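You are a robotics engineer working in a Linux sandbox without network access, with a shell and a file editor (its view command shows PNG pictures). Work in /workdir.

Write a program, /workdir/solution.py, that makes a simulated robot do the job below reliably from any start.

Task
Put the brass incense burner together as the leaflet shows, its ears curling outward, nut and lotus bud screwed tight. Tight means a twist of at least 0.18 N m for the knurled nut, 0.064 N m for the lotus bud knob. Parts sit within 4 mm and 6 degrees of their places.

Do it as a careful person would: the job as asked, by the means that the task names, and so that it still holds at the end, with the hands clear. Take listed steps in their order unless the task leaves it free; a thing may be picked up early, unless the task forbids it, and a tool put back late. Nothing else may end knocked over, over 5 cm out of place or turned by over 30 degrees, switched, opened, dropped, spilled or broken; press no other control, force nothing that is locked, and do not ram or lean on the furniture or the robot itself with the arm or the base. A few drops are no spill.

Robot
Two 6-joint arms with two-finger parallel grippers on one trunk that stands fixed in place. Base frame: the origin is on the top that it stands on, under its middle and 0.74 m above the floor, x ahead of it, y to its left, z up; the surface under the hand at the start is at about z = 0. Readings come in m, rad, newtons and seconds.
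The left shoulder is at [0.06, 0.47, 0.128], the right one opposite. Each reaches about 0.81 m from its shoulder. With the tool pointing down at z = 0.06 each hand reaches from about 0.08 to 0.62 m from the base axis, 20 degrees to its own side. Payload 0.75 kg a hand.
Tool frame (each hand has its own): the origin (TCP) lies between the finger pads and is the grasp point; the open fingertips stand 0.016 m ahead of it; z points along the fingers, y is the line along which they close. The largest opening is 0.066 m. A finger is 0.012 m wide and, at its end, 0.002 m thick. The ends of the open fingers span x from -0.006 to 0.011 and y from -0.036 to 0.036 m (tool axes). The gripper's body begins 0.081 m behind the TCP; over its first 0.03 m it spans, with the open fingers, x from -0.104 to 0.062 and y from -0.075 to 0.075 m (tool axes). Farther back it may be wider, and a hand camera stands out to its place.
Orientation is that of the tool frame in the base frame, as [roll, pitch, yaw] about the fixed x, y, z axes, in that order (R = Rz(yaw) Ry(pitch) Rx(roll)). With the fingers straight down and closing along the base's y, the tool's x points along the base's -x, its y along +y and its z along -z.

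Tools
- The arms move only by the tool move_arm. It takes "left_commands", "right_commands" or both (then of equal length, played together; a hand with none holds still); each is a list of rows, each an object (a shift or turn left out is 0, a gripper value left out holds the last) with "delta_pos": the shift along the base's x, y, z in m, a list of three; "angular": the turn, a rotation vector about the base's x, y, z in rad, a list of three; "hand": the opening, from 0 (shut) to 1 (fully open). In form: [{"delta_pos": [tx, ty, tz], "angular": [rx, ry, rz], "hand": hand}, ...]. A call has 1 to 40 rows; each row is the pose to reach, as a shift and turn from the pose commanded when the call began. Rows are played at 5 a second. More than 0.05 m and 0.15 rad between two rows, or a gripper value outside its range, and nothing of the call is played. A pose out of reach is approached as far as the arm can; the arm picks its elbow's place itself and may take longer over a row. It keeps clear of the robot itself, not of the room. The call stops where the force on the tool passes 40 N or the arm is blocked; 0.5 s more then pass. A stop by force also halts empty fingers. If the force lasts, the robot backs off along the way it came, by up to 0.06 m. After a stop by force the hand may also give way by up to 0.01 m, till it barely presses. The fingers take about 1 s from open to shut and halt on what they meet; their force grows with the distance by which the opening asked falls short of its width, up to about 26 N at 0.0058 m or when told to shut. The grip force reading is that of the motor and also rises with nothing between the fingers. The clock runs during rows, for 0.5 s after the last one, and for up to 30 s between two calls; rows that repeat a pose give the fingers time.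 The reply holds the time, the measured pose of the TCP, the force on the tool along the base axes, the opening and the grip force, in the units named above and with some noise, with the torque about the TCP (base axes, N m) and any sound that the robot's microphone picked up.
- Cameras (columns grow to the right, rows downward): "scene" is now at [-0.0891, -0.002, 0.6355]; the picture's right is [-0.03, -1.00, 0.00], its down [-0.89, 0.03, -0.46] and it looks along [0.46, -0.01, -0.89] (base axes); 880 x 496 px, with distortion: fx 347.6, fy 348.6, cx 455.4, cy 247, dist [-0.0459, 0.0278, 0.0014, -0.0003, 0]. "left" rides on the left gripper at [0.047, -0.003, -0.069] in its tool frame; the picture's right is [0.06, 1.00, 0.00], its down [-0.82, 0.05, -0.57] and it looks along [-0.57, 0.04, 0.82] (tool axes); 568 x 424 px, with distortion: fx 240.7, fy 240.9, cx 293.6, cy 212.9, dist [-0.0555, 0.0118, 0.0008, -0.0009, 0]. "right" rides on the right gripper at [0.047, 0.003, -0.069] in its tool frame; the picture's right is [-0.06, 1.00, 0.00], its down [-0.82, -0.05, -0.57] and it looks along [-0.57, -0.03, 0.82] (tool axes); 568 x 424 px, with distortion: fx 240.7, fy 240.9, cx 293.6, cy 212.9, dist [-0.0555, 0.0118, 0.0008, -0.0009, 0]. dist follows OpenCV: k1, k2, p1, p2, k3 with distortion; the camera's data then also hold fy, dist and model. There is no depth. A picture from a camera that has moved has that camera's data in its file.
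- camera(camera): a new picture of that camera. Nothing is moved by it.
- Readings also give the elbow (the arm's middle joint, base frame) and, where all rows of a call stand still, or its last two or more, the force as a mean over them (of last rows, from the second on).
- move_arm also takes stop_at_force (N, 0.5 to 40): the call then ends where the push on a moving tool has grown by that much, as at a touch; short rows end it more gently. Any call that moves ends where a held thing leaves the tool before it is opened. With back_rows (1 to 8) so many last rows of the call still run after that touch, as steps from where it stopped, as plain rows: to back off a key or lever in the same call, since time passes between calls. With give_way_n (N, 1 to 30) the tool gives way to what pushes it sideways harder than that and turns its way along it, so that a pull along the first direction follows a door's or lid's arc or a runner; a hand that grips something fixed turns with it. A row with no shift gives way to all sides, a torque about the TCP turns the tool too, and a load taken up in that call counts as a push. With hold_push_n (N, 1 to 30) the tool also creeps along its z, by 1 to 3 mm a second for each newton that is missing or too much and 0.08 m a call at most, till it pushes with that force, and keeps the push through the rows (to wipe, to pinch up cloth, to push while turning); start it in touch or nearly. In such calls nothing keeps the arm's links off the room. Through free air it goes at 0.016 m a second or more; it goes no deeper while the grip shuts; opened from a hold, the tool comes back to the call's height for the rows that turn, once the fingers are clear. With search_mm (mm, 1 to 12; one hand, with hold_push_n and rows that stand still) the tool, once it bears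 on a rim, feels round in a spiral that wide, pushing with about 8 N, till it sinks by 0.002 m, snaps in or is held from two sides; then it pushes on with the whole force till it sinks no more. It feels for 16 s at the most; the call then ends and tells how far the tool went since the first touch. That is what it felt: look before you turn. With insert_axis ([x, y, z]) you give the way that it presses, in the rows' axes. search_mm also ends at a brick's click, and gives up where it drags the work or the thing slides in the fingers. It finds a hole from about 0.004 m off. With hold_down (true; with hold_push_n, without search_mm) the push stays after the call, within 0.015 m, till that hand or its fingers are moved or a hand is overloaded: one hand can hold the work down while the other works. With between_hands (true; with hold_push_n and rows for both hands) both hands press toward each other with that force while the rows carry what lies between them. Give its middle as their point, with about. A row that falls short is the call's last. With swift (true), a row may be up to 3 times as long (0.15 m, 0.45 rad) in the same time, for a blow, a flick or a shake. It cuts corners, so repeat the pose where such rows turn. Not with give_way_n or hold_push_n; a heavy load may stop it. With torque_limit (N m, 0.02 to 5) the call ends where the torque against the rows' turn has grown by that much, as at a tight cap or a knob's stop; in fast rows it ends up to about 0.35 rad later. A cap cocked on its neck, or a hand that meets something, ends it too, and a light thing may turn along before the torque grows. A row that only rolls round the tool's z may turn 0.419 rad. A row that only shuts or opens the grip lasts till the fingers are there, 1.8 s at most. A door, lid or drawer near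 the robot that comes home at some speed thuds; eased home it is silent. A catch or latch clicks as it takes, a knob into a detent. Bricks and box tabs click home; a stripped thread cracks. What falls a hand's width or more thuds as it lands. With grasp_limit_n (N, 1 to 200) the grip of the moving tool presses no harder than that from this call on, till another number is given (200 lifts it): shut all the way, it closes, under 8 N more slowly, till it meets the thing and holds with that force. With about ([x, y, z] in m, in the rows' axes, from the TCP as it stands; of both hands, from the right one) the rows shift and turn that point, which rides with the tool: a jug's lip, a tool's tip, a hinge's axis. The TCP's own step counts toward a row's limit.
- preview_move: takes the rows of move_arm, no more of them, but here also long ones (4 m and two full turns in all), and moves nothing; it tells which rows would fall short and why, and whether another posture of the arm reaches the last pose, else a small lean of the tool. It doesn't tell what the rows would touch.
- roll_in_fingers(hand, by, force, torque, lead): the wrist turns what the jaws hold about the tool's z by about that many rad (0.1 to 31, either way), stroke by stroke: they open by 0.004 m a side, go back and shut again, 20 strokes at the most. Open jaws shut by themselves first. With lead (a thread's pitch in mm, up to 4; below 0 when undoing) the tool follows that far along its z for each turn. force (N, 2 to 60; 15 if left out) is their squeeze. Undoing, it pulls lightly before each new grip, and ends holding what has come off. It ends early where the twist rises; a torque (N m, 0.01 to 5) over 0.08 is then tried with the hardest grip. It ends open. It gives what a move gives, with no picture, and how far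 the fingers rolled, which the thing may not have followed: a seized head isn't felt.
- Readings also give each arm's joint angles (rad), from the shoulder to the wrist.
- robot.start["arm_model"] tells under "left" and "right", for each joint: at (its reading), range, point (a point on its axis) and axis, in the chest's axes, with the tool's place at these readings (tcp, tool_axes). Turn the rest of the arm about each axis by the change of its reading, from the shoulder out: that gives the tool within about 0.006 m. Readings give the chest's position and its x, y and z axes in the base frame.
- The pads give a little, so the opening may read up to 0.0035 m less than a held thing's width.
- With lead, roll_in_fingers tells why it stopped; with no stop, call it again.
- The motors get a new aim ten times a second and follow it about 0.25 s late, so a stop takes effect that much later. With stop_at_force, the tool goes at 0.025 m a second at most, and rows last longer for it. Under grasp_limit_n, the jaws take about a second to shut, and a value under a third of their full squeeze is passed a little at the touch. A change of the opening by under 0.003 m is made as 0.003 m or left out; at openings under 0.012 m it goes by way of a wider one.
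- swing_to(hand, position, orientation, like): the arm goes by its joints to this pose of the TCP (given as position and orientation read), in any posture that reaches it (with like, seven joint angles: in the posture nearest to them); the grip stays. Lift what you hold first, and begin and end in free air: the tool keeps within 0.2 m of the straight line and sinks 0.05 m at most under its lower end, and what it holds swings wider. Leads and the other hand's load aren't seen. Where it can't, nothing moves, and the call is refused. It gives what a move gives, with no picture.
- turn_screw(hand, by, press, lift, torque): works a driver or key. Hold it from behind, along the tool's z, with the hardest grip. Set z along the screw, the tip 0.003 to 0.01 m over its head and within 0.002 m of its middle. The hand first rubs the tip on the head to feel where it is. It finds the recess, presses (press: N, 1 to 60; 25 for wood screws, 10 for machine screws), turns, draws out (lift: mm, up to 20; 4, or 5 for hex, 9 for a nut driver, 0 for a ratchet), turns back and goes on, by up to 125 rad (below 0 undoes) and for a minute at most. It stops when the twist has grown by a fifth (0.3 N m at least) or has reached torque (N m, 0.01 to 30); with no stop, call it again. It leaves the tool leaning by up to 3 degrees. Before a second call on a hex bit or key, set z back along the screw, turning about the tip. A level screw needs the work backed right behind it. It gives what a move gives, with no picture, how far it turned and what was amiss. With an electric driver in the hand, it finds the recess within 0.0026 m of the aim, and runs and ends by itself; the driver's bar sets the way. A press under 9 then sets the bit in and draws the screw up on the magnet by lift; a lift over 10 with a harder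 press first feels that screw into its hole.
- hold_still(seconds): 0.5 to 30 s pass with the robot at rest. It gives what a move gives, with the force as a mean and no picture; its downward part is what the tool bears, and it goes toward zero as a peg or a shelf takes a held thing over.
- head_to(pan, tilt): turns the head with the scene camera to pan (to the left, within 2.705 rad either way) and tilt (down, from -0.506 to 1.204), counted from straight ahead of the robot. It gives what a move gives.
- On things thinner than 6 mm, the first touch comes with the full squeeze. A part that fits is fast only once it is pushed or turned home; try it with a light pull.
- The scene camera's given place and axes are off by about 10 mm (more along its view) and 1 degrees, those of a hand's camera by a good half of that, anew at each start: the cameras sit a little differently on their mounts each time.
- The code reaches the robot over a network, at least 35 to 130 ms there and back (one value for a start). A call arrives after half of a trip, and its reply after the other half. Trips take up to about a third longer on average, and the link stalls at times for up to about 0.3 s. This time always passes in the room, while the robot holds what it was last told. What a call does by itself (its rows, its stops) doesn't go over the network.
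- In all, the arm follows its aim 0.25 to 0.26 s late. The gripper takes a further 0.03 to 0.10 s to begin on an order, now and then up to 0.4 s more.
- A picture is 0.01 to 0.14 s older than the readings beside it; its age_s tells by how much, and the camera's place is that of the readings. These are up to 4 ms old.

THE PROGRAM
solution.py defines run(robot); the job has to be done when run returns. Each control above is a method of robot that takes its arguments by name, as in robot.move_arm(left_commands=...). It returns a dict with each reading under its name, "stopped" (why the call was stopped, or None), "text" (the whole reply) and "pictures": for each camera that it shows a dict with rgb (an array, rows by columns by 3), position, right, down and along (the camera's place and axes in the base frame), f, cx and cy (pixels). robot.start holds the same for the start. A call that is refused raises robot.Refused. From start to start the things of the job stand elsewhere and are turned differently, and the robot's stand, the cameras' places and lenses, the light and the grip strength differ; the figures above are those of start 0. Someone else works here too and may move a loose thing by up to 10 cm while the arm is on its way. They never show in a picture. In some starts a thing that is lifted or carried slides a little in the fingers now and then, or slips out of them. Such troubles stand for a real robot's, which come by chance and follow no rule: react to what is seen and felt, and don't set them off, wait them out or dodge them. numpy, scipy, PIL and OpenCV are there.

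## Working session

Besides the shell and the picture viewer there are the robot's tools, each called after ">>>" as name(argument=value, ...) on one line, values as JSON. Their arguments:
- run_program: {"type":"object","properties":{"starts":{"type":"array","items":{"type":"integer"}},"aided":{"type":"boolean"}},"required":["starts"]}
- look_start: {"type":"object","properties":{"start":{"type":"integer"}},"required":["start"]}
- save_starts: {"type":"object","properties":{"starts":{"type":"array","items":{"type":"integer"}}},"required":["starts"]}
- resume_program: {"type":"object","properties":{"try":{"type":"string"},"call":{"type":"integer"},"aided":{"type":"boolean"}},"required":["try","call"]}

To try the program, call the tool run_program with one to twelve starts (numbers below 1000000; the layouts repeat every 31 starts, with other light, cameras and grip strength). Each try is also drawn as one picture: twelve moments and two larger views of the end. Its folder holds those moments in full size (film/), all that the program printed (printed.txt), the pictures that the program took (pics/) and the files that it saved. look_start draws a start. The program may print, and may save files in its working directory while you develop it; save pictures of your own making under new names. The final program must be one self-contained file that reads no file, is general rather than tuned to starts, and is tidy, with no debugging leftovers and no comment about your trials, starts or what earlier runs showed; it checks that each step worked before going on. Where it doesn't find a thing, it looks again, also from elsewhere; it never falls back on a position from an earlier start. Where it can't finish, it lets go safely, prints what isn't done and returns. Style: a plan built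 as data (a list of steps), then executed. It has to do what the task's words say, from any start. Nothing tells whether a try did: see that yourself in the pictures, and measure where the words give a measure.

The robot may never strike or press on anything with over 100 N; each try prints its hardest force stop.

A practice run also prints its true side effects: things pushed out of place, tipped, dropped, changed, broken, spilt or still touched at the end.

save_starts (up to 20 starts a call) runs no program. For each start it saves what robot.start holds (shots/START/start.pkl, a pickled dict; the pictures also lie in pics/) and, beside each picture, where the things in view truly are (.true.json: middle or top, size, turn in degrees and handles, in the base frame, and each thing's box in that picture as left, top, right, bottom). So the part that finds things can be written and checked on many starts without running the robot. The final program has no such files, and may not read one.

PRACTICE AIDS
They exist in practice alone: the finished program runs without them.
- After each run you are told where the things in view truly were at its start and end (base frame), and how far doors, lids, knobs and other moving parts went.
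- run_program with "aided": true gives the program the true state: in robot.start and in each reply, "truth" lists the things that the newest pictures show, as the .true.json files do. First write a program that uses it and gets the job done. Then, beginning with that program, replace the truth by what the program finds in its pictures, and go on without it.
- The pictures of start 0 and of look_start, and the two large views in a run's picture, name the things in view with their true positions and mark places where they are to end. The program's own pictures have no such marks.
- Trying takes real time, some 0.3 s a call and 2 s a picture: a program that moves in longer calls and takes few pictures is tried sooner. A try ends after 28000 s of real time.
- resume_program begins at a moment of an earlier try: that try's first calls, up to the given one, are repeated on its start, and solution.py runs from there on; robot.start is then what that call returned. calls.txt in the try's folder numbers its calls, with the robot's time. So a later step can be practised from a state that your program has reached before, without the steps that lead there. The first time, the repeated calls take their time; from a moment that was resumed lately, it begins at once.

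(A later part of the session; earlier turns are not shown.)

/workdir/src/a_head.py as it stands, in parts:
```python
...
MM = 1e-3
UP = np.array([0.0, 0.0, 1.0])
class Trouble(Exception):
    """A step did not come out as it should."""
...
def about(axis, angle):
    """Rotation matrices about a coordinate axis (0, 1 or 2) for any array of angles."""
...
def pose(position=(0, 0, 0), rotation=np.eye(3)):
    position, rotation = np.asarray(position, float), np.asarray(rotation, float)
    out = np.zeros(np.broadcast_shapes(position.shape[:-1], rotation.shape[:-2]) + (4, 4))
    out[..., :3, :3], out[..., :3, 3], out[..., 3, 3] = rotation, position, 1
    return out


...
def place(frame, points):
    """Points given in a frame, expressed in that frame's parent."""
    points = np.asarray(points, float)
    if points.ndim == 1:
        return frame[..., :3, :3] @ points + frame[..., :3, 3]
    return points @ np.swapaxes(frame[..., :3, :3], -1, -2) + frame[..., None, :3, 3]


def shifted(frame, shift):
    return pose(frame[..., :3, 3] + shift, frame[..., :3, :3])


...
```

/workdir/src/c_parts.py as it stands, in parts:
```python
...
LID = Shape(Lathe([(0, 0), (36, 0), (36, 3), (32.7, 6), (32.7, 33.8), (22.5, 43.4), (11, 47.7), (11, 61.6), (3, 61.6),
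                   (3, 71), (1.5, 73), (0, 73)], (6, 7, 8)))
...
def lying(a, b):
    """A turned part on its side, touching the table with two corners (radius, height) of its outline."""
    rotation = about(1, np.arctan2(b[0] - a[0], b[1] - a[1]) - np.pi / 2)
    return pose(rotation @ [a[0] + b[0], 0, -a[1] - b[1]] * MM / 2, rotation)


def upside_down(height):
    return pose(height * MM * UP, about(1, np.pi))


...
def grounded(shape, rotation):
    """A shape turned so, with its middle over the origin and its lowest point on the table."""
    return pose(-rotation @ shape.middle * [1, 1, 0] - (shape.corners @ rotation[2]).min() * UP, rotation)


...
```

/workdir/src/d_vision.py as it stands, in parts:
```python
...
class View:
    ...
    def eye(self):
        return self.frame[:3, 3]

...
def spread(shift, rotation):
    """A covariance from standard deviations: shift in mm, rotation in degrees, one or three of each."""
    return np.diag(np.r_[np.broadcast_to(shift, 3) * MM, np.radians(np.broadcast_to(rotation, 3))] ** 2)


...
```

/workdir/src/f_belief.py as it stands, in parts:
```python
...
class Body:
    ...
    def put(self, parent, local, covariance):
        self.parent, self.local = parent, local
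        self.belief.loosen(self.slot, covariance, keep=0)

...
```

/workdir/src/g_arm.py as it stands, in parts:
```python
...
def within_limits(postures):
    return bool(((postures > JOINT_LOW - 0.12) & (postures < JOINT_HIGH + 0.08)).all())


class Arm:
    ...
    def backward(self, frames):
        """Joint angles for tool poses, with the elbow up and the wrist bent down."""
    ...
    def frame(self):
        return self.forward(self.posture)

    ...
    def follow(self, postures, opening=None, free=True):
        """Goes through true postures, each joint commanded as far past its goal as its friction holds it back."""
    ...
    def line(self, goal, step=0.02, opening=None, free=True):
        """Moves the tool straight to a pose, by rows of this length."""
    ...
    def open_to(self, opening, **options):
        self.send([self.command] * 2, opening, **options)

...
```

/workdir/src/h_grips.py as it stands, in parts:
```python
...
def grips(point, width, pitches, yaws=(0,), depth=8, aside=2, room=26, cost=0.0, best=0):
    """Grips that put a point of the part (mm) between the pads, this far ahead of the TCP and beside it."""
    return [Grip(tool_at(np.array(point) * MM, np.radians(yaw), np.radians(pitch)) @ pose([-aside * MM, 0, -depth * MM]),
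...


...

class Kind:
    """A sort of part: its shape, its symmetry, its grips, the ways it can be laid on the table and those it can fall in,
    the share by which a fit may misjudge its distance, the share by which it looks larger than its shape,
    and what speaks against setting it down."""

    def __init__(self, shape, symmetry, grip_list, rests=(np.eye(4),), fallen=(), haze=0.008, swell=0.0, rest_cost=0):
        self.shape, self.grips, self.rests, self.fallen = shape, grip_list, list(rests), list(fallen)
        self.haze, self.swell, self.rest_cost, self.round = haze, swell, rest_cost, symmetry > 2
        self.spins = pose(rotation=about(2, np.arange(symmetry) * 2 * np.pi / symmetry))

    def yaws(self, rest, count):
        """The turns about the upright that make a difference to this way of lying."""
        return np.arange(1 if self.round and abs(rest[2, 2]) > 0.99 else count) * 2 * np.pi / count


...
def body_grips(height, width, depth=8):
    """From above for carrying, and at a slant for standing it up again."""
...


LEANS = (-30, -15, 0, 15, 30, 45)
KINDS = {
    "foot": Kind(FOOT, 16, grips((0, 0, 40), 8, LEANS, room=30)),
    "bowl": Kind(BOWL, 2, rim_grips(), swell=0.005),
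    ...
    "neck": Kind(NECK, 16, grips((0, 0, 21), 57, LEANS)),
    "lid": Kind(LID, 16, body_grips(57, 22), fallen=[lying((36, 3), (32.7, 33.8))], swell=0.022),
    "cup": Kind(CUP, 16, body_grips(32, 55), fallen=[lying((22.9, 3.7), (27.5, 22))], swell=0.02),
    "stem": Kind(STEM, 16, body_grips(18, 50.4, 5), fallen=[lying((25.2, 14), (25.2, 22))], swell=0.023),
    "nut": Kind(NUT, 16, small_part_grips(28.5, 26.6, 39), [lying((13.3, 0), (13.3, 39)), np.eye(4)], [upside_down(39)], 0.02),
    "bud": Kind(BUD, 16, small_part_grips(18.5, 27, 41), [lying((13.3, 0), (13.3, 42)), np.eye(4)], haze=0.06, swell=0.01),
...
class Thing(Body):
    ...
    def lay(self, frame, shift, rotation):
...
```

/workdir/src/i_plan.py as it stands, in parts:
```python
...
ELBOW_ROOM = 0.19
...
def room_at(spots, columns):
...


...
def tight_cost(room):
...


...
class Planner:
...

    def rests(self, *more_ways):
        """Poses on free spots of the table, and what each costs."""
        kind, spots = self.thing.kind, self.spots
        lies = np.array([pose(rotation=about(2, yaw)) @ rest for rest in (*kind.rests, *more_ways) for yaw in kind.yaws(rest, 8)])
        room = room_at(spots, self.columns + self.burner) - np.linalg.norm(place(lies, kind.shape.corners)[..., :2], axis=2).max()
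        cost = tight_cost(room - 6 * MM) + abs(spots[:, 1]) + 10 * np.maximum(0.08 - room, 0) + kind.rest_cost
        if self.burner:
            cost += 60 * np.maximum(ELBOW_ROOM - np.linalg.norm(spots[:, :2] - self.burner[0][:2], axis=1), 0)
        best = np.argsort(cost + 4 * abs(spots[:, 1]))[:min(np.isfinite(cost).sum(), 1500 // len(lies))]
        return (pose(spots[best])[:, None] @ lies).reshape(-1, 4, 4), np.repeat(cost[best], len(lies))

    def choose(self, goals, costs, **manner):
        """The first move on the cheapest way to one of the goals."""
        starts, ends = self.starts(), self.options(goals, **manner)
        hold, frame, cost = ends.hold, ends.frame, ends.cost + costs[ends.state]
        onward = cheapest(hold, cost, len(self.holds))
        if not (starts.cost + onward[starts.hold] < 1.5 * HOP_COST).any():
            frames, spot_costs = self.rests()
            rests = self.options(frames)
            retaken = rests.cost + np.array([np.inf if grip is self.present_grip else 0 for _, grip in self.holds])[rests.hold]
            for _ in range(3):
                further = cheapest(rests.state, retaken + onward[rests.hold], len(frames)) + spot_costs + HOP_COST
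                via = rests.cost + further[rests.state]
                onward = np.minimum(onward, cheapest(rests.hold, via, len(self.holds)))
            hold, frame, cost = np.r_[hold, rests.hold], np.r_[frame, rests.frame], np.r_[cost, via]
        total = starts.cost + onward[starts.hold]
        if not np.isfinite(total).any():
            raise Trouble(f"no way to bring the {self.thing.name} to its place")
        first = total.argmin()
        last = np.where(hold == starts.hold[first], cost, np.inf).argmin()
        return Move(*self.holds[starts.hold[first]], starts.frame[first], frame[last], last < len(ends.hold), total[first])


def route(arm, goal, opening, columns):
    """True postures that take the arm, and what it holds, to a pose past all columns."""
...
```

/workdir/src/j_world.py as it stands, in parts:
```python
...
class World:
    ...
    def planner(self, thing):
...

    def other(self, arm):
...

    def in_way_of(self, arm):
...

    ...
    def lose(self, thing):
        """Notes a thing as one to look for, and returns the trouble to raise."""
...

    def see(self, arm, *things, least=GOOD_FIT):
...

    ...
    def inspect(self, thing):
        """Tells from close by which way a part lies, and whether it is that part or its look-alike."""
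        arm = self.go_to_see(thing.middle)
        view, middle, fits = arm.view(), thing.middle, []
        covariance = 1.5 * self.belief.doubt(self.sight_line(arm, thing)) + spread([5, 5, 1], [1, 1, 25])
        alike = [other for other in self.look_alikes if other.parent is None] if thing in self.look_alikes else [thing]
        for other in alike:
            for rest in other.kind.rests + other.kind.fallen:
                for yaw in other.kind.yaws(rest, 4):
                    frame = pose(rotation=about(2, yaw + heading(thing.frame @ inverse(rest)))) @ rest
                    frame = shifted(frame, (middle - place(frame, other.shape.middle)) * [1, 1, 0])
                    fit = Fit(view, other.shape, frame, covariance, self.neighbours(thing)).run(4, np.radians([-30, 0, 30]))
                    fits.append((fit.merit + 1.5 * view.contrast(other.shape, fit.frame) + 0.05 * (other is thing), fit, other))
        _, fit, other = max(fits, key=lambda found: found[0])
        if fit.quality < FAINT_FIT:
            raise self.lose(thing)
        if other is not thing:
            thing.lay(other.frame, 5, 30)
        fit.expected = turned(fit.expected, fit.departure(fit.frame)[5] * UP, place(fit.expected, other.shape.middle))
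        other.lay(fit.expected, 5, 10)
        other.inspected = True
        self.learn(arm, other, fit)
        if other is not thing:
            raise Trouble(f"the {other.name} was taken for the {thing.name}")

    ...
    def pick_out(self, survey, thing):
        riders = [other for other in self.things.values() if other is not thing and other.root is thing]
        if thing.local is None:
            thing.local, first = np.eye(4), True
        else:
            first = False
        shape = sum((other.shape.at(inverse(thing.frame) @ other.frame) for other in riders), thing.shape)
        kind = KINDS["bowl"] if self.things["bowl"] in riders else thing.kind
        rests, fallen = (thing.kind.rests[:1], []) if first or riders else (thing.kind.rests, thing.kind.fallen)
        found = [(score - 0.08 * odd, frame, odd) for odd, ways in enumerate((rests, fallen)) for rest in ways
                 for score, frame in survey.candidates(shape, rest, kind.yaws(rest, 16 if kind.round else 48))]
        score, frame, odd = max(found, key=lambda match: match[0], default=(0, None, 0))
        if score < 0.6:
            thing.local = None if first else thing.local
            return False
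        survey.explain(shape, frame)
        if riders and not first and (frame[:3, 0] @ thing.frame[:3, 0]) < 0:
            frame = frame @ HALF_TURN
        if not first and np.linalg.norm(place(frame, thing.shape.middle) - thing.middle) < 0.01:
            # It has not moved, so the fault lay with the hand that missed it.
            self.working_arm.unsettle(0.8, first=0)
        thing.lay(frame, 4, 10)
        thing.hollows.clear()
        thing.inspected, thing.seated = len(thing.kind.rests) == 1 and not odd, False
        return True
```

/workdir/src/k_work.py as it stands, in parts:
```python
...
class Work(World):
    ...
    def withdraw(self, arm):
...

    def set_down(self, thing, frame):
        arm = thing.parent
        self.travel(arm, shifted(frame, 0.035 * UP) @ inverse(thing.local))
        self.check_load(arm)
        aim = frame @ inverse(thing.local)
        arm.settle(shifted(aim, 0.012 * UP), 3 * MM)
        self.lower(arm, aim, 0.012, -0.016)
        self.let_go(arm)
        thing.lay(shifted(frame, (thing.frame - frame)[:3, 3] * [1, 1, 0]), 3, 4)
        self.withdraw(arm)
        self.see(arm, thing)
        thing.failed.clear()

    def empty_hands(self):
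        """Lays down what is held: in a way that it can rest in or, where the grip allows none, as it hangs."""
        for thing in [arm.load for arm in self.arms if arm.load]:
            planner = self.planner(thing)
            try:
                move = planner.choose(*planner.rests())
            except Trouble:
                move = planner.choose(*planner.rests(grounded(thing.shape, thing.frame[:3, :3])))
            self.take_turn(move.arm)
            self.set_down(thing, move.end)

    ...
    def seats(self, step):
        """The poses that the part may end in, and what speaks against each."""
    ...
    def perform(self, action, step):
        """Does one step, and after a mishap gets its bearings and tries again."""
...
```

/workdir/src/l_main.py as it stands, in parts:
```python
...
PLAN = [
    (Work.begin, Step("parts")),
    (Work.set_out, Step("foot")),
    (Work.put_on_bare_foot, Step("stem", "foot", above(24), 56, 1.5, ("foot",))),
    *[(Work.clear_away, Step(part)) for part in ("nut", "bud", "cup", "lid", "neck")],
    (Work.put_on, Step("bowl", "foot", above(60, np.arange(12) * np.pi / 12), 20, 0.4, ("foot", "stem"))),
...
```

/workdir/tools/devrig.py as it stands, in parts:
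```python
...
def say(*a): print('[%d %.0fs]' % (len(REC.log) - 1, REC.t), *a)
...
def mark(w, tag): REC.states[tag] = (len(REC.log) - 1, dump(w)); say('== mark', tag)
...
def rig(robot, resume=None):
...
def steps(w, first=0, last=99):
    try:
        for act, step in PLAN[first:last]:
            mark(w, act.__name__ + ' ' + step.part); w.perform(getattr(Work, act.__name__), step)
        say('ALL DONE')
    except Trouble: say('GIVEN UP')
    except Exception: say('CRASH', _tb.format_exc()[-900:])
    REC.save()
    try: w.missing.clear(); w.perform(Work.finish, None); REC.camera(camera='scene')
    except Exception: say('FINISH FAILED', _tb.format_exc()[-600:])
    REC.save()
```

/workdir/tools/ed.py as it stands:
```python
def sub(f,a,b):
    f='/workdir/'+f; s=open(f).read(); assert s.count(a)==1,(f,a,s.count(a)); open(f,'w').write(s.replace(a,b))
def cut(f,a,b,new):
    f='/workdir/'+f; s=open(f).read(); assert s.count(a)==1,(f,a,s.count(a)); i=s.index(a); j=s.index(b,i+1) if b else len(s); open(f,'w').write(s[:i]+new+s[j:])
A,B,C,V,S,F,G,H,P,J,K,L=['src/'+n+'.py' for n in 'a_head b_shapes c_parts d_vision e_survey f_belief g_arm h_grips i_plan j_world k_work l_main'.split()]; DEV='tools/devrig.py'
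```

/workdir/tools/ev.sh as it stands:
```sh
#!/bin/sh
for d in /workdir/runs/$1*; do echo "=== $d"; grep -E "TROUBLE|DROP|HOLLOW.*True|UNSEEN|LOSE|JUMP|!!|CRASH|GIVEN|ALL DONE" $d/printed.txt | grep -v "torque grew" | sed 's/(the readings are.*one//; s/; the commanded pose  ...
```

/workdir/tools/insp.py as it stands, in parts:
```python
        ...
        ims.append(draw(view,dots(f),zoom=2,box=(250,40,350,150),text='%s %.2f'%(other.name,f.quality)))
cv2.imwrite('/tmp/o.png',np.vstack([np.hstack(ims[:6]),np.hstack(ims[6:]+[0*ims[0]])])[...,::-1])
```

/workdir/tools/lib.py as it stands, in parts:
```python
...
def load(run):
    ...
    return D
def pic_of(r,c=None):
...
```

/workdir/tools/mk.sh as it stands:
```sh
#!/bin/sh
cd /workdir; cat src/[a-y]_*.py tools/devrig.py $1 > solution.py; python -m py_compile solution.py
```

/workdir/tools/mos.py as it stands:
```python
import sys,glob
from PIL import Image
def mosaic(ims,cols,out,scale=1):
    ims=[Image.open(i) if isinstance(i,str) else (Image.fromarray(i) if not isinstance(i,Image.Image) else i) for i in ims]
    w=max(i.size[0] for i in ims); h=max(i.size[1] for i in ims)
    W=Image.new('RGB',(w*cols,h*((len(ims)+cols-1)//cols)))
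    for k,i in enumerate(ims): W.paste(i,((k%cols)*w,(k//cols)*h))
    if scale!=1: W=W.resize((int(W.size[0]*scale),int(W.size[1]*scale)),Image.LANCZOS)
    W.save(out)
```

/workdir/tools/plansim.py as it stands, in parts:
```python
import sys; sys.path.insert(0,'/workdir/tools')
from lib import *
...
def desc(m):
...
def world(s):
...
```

```bash
cd /workdir; cat /tmp/t5.py; sh tools/ev.sh 027_start81 40 | tail -22; sh tools/ev.sh 027_start71 40 | tail -16; cd tools; python - <<'E'
from lib import *
ims=[]
for run,name in (('027_start81','lid'),('027_start71','neck'),('027_start62','ear'),('027_start66','ear')):
    D=load(run); N=[n for n in D['notes'] if name in n['name']]
    cs=[c for c,(n,k,r) in enumerate(D['log']) if n=='camera' and k['camera']!='scene'][-3:]
    for c in cs[:2]:
        r=D['log'][c][2]; im=pic_of(r)['rgb'][::-1,::-1].copy(); cv2.putText(im,'%s %d'%(run,c),(5,20),0,.6,(255,255,255),2); ims.append(cv2.resize(im,(426,318)))
    print(run,[ (o['name'],o['centre'],o['tilt'],o['yaw']) for o in D['log'][-1][2].get('truth',[]) if name in o['name']])
cv2.imwrite('/tmp/o.png',np.vstack([np.hstack(ims[i:i+4]) for i in range(0,8,4)])[...,::-1])
E
```

```text
def run(robot):
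    w = rig(robot); dice = np.random.default_rng(int(abs(robot.start['left_position'][0]) * 1e4))
    todo = {'stem', 'bowl', 'first ear', 'second ear', 'neck', 'cup', 'lid'}
    def travel(arm, goal, opening=None):
        way = route(arm, goal, opening or arm.width, w.in_way_of(arm))
        if arm.load and arm.load.name in todo:
            todo.remove(arm.load.name); k = int(len(way) * dice.uniform(0.05, 0.6)) + 1
            arm.follow(way[:k]); say('DROP', arm.load.name, 'lowest %.0f' % (arm.load.solid.corners[:, 2].min() * 1e3), arm.load.middle * 1e3)
            arm.open_to(min(arm.width + 0.012, FULL_OPENING)); robot.hold_still(seconds=0.6); arm.open_to(0)
            raise Trouble('sabotage')
        arm.follow(way, opening)
    w.travel = travel
    steps(w)
[429 696s] !! move_arm None ['heard: thud']
[430 699s] TROUBLE sabotage ['carry', '<lambda>', 'fit_in', 'travel']
[431 700s] LOSE second ear back_out
[431 700s] TROUBLE the second ear is not where it was ['steps', 'perform', 'back_out', 'lose']
[523 836s] DROP neck lowest 127 [ 427.6 -162.7 142.3]
[524 837s] !! move_arm None ['heard: thud']
[525 840s] TROUBLE sabotage ['carry', '<lambda>', 'fit_in', 'travel']
[529 844s] LOSE neck back_out
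[529 844s] TROUBLE the neck is not where it was ['steps', 'perform', 'back_out', 'lose']
[593 925s] DROP cup lowest 201 [ 150.2 -148.1 221.4]
[594 926s] !! move_arm None ['heard: thud']
[595 929s] TROUBLE sabotage ['carry', '<lambda>', 'fit_in', 'travel']
[599 933s] LOSE cup back_out
[599 933s] TROUBLE the cup is not where it was ['steps', 'perform', 'back_out', 'lose']
[648 1001s] !! move_arm stopped in row 6 (left hand): the held thing left the tool []
[649 1002s] TROUBLE the left arm was stopped: stopped in row 6 (left hand): the held thing left the tool ['put_on', 'carry', 'take', 'line', 'follow']
[650 1003s] LOSE lid back_out
[650 1003s] TROUBLE the lid is not where it was ['steps', 'perform', 'back_out', 'lose']
[671 1026s] DROP lid lowest 148 [384.4 329. 185.1]
[671 1028s] JUMP bud [0.211, 0.227, 0.013] [0.203, 0.218, 0.013] tilt 90
[672 1028s] !! move_arm None ['heard: thud']
[673 1030s] TROUBLE sabotage ['carry', '<lambda>', 'fit_in', 'travel']
[565 886s] !! move_arm None ['heard: thud']
[566 889s] TROUBLE sabotage ['carry', '<lambda>', 'fit_in', 'travel']
[567 890s] LOSE neck back_out
[567 890s] TROUBLE the neck is not where it was ['steps', 'perform', 'back_out', 'lose']
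[579 918s] LOSE neck see
[579 918s] TROUBLE the neck is not where it was ['take', 'close_on', 'reach_for', 'see', 'lose']
[592 949s] LOSE neck see
[592 949s] TROUBLE the neck is not where it was ['take', 'close_on', 'reach_for', 'see', 'lose']
[605 980s] LOSE neck see
[605 980s] TROUBLE the neck is not where it was ['take', 'close_on', 'reach_for', 'see', 'lose']
[618 1010s] LOSE neck see
[618 1010s] TROUBLE the neck is not where it was ['take', 'close_on', 'reach_for', 'see', 'lose']
[631 1041s] LOSE neck see
[631 1041s] TROUBLE the neck is not where it was ['take', 'close_on', 'reach_for', 'see', 'lose']
[644 1072s] LOSE neck see
[644 1072s] TROUBLE the neck is not where it was ['take', 'close_on', 'reach_for', 'see', 'lose']
027_start81 [('burner lid', [0.093, 0.24, 0.025], 130, 92.0)]
027_start71 [('burner neck', [0.049, 0.073, 0.025], 154, 64.0)]
027_start62 [('burner ear', [0.187, 0.299, 0.05], 1, -102.0), ('burner ear', [0.087, 0.327, 0.019], 104, -46.0), ('ear stand', [0.196, 0.337, 0.014], 0, -102.0)]
027_start66 [('burner ear', [0.199, 0.319, 0.05], 1, -87.0), ('burner ear', [0.187, 0.31, 0.011], 90, 7.0), ('ear stand', [0.197, 0.358, 0.014], 0, -87.0)]
```

View /tmp/o.png

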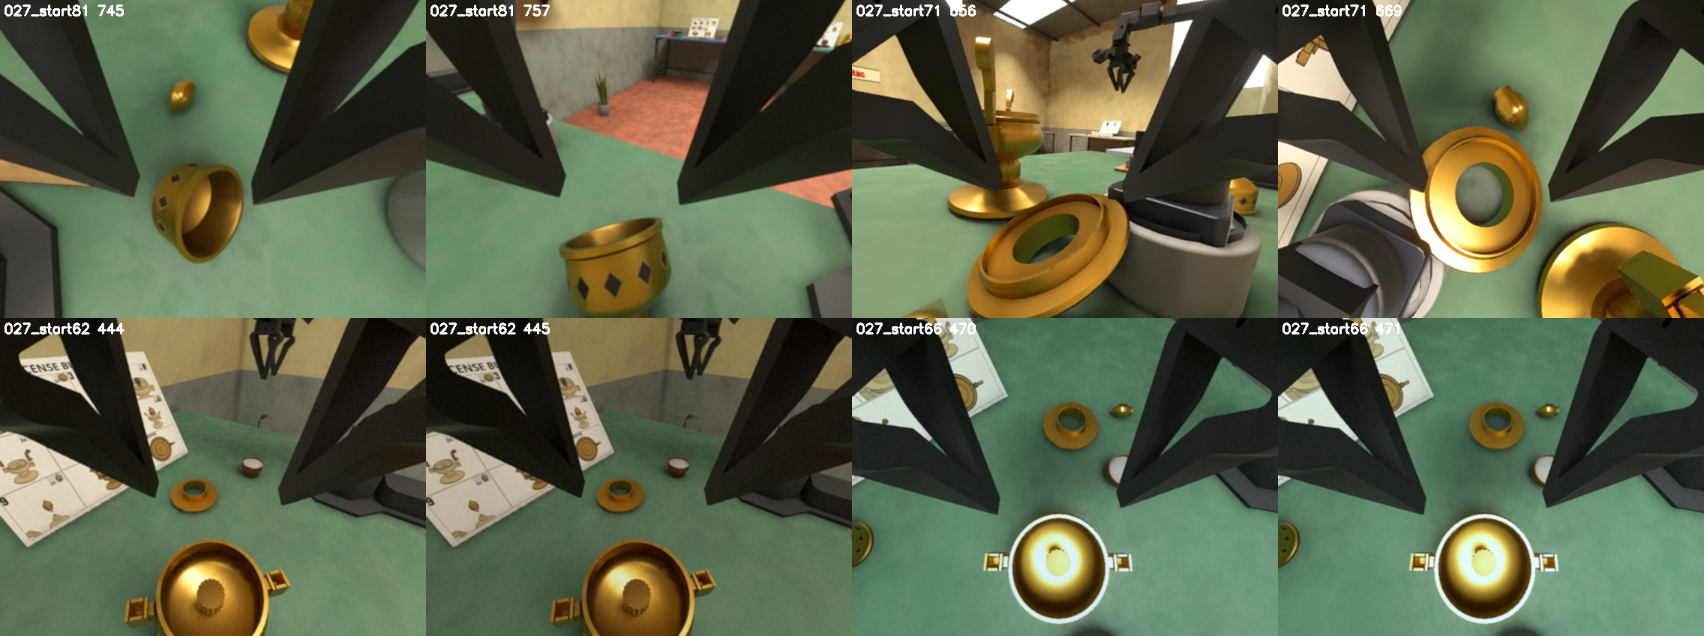

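```bash
cd /workdir/tools; python - <<'E'
from ed import *
cut(H,'class Kind:','    def yaws(self','''@dataclass(eq=False)
class Kind:
    """A sort of part. Rests are the ways it can be laid on the table, fallen those that it may only fall in,
    and from a tipped one it rights itself when let go. Haze is the share by which a fit may misjudge its distance,
    swell the share by which it looks larger than its shape."""
    shape: Shape
    symmetry: int
    grips: tuple
    rests: tuple = (np.eye(4),)
    fallen: tuple = ()
    tipped: tuple = ()
    haze: float = 0.008
    swell: float = 0.0
    rest_cost: float = 0.0

    def __post_init__(self):
        self.round = self.symmetry > 2
        self.spins = pose(rotation=about(2, np.arange(self.symmetry) * 2 * np.pi / self.symmetry))

''')
sub(H,'''    "lid": Kind(LID, 16, body_grips(57, 22), fallen=[lying((36, 3), (32.7, 33.8))], swell=0.022),
''','''    "lid": Kind(LID, 16, body_grips(57, 22) + grips((0, 0, 56), 22, (-78, 78), depth=10, cost=3), swell=0.022,
                fallen=[lying((36, 3), (32.7, 33.8)), lying((32.7, 33.8), (3, 71))], tipped=[grounded(LID, about(1, 0.4))]),
''')
sub(H,'[upside_down(39)], 0.02)','[upside_down(39)], haze=0.02)')
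sub(J,'for rest in other.kind.rests + other.kind.fallen:','for rest in (*other.kind.rests, *other.kind.fallen):')
cut(P,'    def rests(self, *more_ways):','    def choose(','''    def rests(self, *more_ways):
        """Poses on free spots of the table, and what each costs."""
        kind, spots = self.thing.kind, self.spots
        ways = [(pose(rotation=about(2, yaw)) @ rest, kind.rest_cost + 12 * (k >= len(kind.rests)))
                for k, rest in enumerate((*kind.rests, *kind.tipped, *more_ways)) for yaw in kind.yaws(rest, 8)]
        lies, extra = map(np.array, zip(*ways))
        room = room_at(spots, self.columns + self.burner) - np.linalg.norm(place(lies, kind.shape.corners)[..., :2], axis=2).max()
        cost = tight_cost(room - 6 * MM) + abs(spots[:, 1]) + 10 * np.maximum(0.08 - room, 0)
        if self.burner:
            cost += 60 * np.maximum(ELBOW_ROOM - np.linalg.norm(spots[:, :2] - self.burner[0][:2], axis=1), 0)
        best = np.argsort(cost + 4 * abs(spots[:, 1]))[:min(np.isfinite(cost).sum(), 1500 // len(lies))]
        return (pose(spots[best])[:, None] @ lies).reshape(-1, 4, 4), (cost[best, None] + extra).ravel()

''')
sub(K,'''        self.withdraw(arm)
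        self.see(arm, thing)
        thing.failed.clear()
''','''        self.withdraw(arm)
        thing.failed.clear()
        if all(abs(frame[2, 2] - rest[2, 2]) > 0.01 for rest in thing.kind.rests):
            raise self.lose(thing)
        self.see(arm, thing)
''')
sub(K,'''            planner = self.planner(thing)
            try:
                move = planner.choose(*planner.rests())
            except Trouble:
                move = planner.choose(*planner.rests(grounded(thing.shape, thing.frame[:3, :3])))
''','''            planner = self.planner(thing)
            move = planner.choose(*planner.rests(grounded(thing.shape, thing.frame[:3, :3])))
''')
sub(J,'''        if not first and np.linalg.norm(place(frame, thing.shape.middle) - thing.middle) < 0.01:
            # It has not moved, so the fault lay with the hand that missed it.
''','''        unmoved = not first and np.linalg.norm(place(frame, thing.shape.middle) - thing.middle) < 0.01
        if unmoved:
            # The fault lay with the hand that missed it, or it lies otherwise than it seems to.
''')
sub(J,'len(thing.kind.rests) == 1 and not odd, False','len(thing.kind.rests) == 1 and not (odd or unmoved), False')
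E
cat > /tmp/q1.py <<'E'
import sys; sys.path.insert(0,'/workdir/tools')
from plansim import *
for s in (0,8,12,20):
    w=world(s); T=w.things
    for act,step in PLAN[2:14]:
        if step.support:
            T[step.part].put(T[step.support],step.seats[-1 if 'sec' in step.part else 0],spread(1,1))
    c=T['lid']; step=PLAN[14][1]; xy=c.middle*[1,1,0]; out=[]
    for yaw in range(0,360,45):
        c.lay(pose(xy,about(2,np.radians(yaw)))@c.kind.fallen[1],1,1); hops=[]
        try:
            for k in range(4):
                m=w.planner(c).choose(*w.seats(step),lift=step.lift,on_burner=True); hops.append(desc(m)+'>%.0f'%np.degrees(np.arccos(m.end[2,2]))+('(%.0f)'%m.cost if k==0 else ''))
                if m.final: break
                c.lay(m.end,1,1)
        except Trouble: hops.append('FAIL')
        out.append(','.join(hops))
    print(s,xy,out)
E
OMP_NUM_THREADS=1 python /tmp/q1.py
```

```text
0 [0.46 0.25 0.  ] ['l+51>23(26),r+21>0', 'l+51>23(26),r+21>0', 'FAIL', 'FAIL', 'FAIL', 'l+51>23(25),r+21>0', 'l+51>23(25),r+21>0', 'l+51>23(26),r+21>0']
8 [0.48 0.24 0.  ] ['l+51>23(25),r+36>0', 'l+51>23(25),r+36>0', 'l+51>23(62),r+36>0', 'FAIL', 'FAIL', 'l+51>23(25),r+36>0', 'l+51>23(25),r+36>0', 'l+51>23(26),r+36>0']
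12 [-0.05 -0.14  0.  ] ['FAIL', 'FAIL', 'r+51>23(26),l+21>0', 'r+51>23(26),l+21>0', 'r+51>23(25),l+21>0', 'FAIL', 'FAIL', 'FAIL']
20 [0.31 0.12 0.  ] ['FAIL', 'FAIL', 'FAIL', 'FAIL', 'FAIL', 'l+51>23(27),l-21>0', 'l+51>23(25),l-21>0', 'l+51>23(34),l-21>0']
```

```bash
cd /workdir/tools; python - <<'E'
from ed import *
sub(H,'''    "lid": Kind(LID, 16, body_grips(57, 22) + grips((0, 0, 56), 22, (-78, 78), depth=10, cost=3), swell=0.022,
                fallen=[lying((36, 3), (32.7, 33.8)), lying((32.7, 33.8), (3, 71))], tipped=[grounded(LID, about(1, 0.4))]),
''','''    "lid": Kind(LID, 16, body_grips(57, 22) + grips((0, 0, 57), 22, (-92, -78, 78, 92), depth=10, cost=3), swell=0.022,
                fallen=[lying((36, 3), (32.7, 33.8)), ON_SHOULDER], makeshift=[grounded(LID, about(1, 0.4)), ON_SHOULDER]),
''')
sub(H,'LEANS = (-30, -15, 0, 15, 30, 45)\n','LEANS = (-30, -15, 0, 15, 30, 45)\nON_SHOULDER = lying((32.7, 33.8), (3, 71))\n')
sub(H,'''    and from a tipped one it rights itself when let go. Haze is the share by which a fit may misjudge its distance,
    swell the share by which it looks larger than its shape."""''','''    and makeshift those to let it go in when nothing else will do. Haze is the share by which a fit may misjudge
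    its distance, swell the share by which it looks larger than its shape."""''')
sub(H,'    tipped: tuple','    makeshift: tuple')
sub(P,'kind.tipped','kind.makeshift')
E
OMP_NUM_THREADS=1 python /tmp/q1.py
```

```text
0 [0.46 0.25 0.  ] ['l+51>23(26),r+21>0', 'l+51>23(26),r+21>0', 'l-37>129(50),r+51>23,r-21>0', 'FAIL', 'FAIL', 'l+51>23(25),r+21>0', 'l+51>23(25),r+21>0', 'l+51>23(26),r+21>0']
8 [0.48 0.24 0.  ] ['l+51>23(26),r+36>0', 'l+51>23(25),r+36>0', 'l-37>129(52),l+51>23,r+36>0', 'FAIL', 'FAIL', 'l+51>23(25),r+36>0', 'l+51>23(25),r+36>0', 'l+51>23(26),r+36>0']
12 [-0.05 -0.14  0.  ] ['FAIL', 'FAIL', 'r+51>23(26),l+21>0', 'r+51>23(26),l+21>0', 'r+51>23(25),l+21>0', 'FAIL', 'FAIL', 'FAIL']
20 [0.31 0.12 0.  ] ['l-37>129(66),l+51>23,l-21>0', 'FAIL', 'FAIL', 'FAIL', 'FAIL', 'l+51>23(27),l-21>0', 'l+51>23(25),l-21>0', 'l+51>23(33),l-21>0']
```

```bash
cd /workdir; cat > /tmp/t6.py <<'E'
def run(robot):
    w = rig(robot); dice = np.random.default_rng(int(abs(robot.start['left_position'][0]) * 1e4))
    todo = {'first ear', 'second ear', 'lid'}; loose = dice.choice(['first ear', 'second ear'])
    def travel(arm, goal, opening=None):
        way = route(arm, goal, opening or arm.width, w.in_way_of(arm))
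        if arm.load and arm.load.name in todo:
            name = arm.load.name; todo.remove(name)
            if name == 'lid':
                if dice.uniform() < 0.6:
                    arm.line(shifted(arm.frame, 0.05 * UP))
                    for a in (0.9, -0.9, 0.7, -0.7):
                        t = arm.frame @ pose(rotation=about(1, a))
                        if within_limits(arm.backward(t)) and t[2, 2] < -0.45: arm.line(t); break
                    say('DROP lid'); arm.open_to(0.05); robot.hold_still(seconds=0.6); arm.open_to(0)
                    raise Trouble('sabotage')
            elif name == loose:
                arm.follow(way); f = float(dice.choice([2, 3, 4])); say('DROP loosen', name, f)
                arm.open_to(0, grasp_limit_n=f); arm.open_to(0, grasp_limit_n=200); return
            else:
                say('DROP relay', name); w.empty_hands(); raise Trouble('sabotage')
        arm.follow(way, opening)
    w.travel = travel
    steps(w)
E
python - <<'E'
import sys; sys.path.insert(0,'/workdir/tools')
from ed import *
sub(DEV,"            mark(w, act.__name__ + ' ' + step.part); w.perform(getattr(Work, act.__name__), step)\n","""            mark(w, act.__name__ + ' ' + step.part)
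            try: w.perform(getattr(Work, act.__name__), step)
            except Trouble:
                if act.__name__ not in ('set_out', 'clear_away'): raise
""")
E
sh tools/mk.sh /tmp/t6.py
```

```text
(no output)
```

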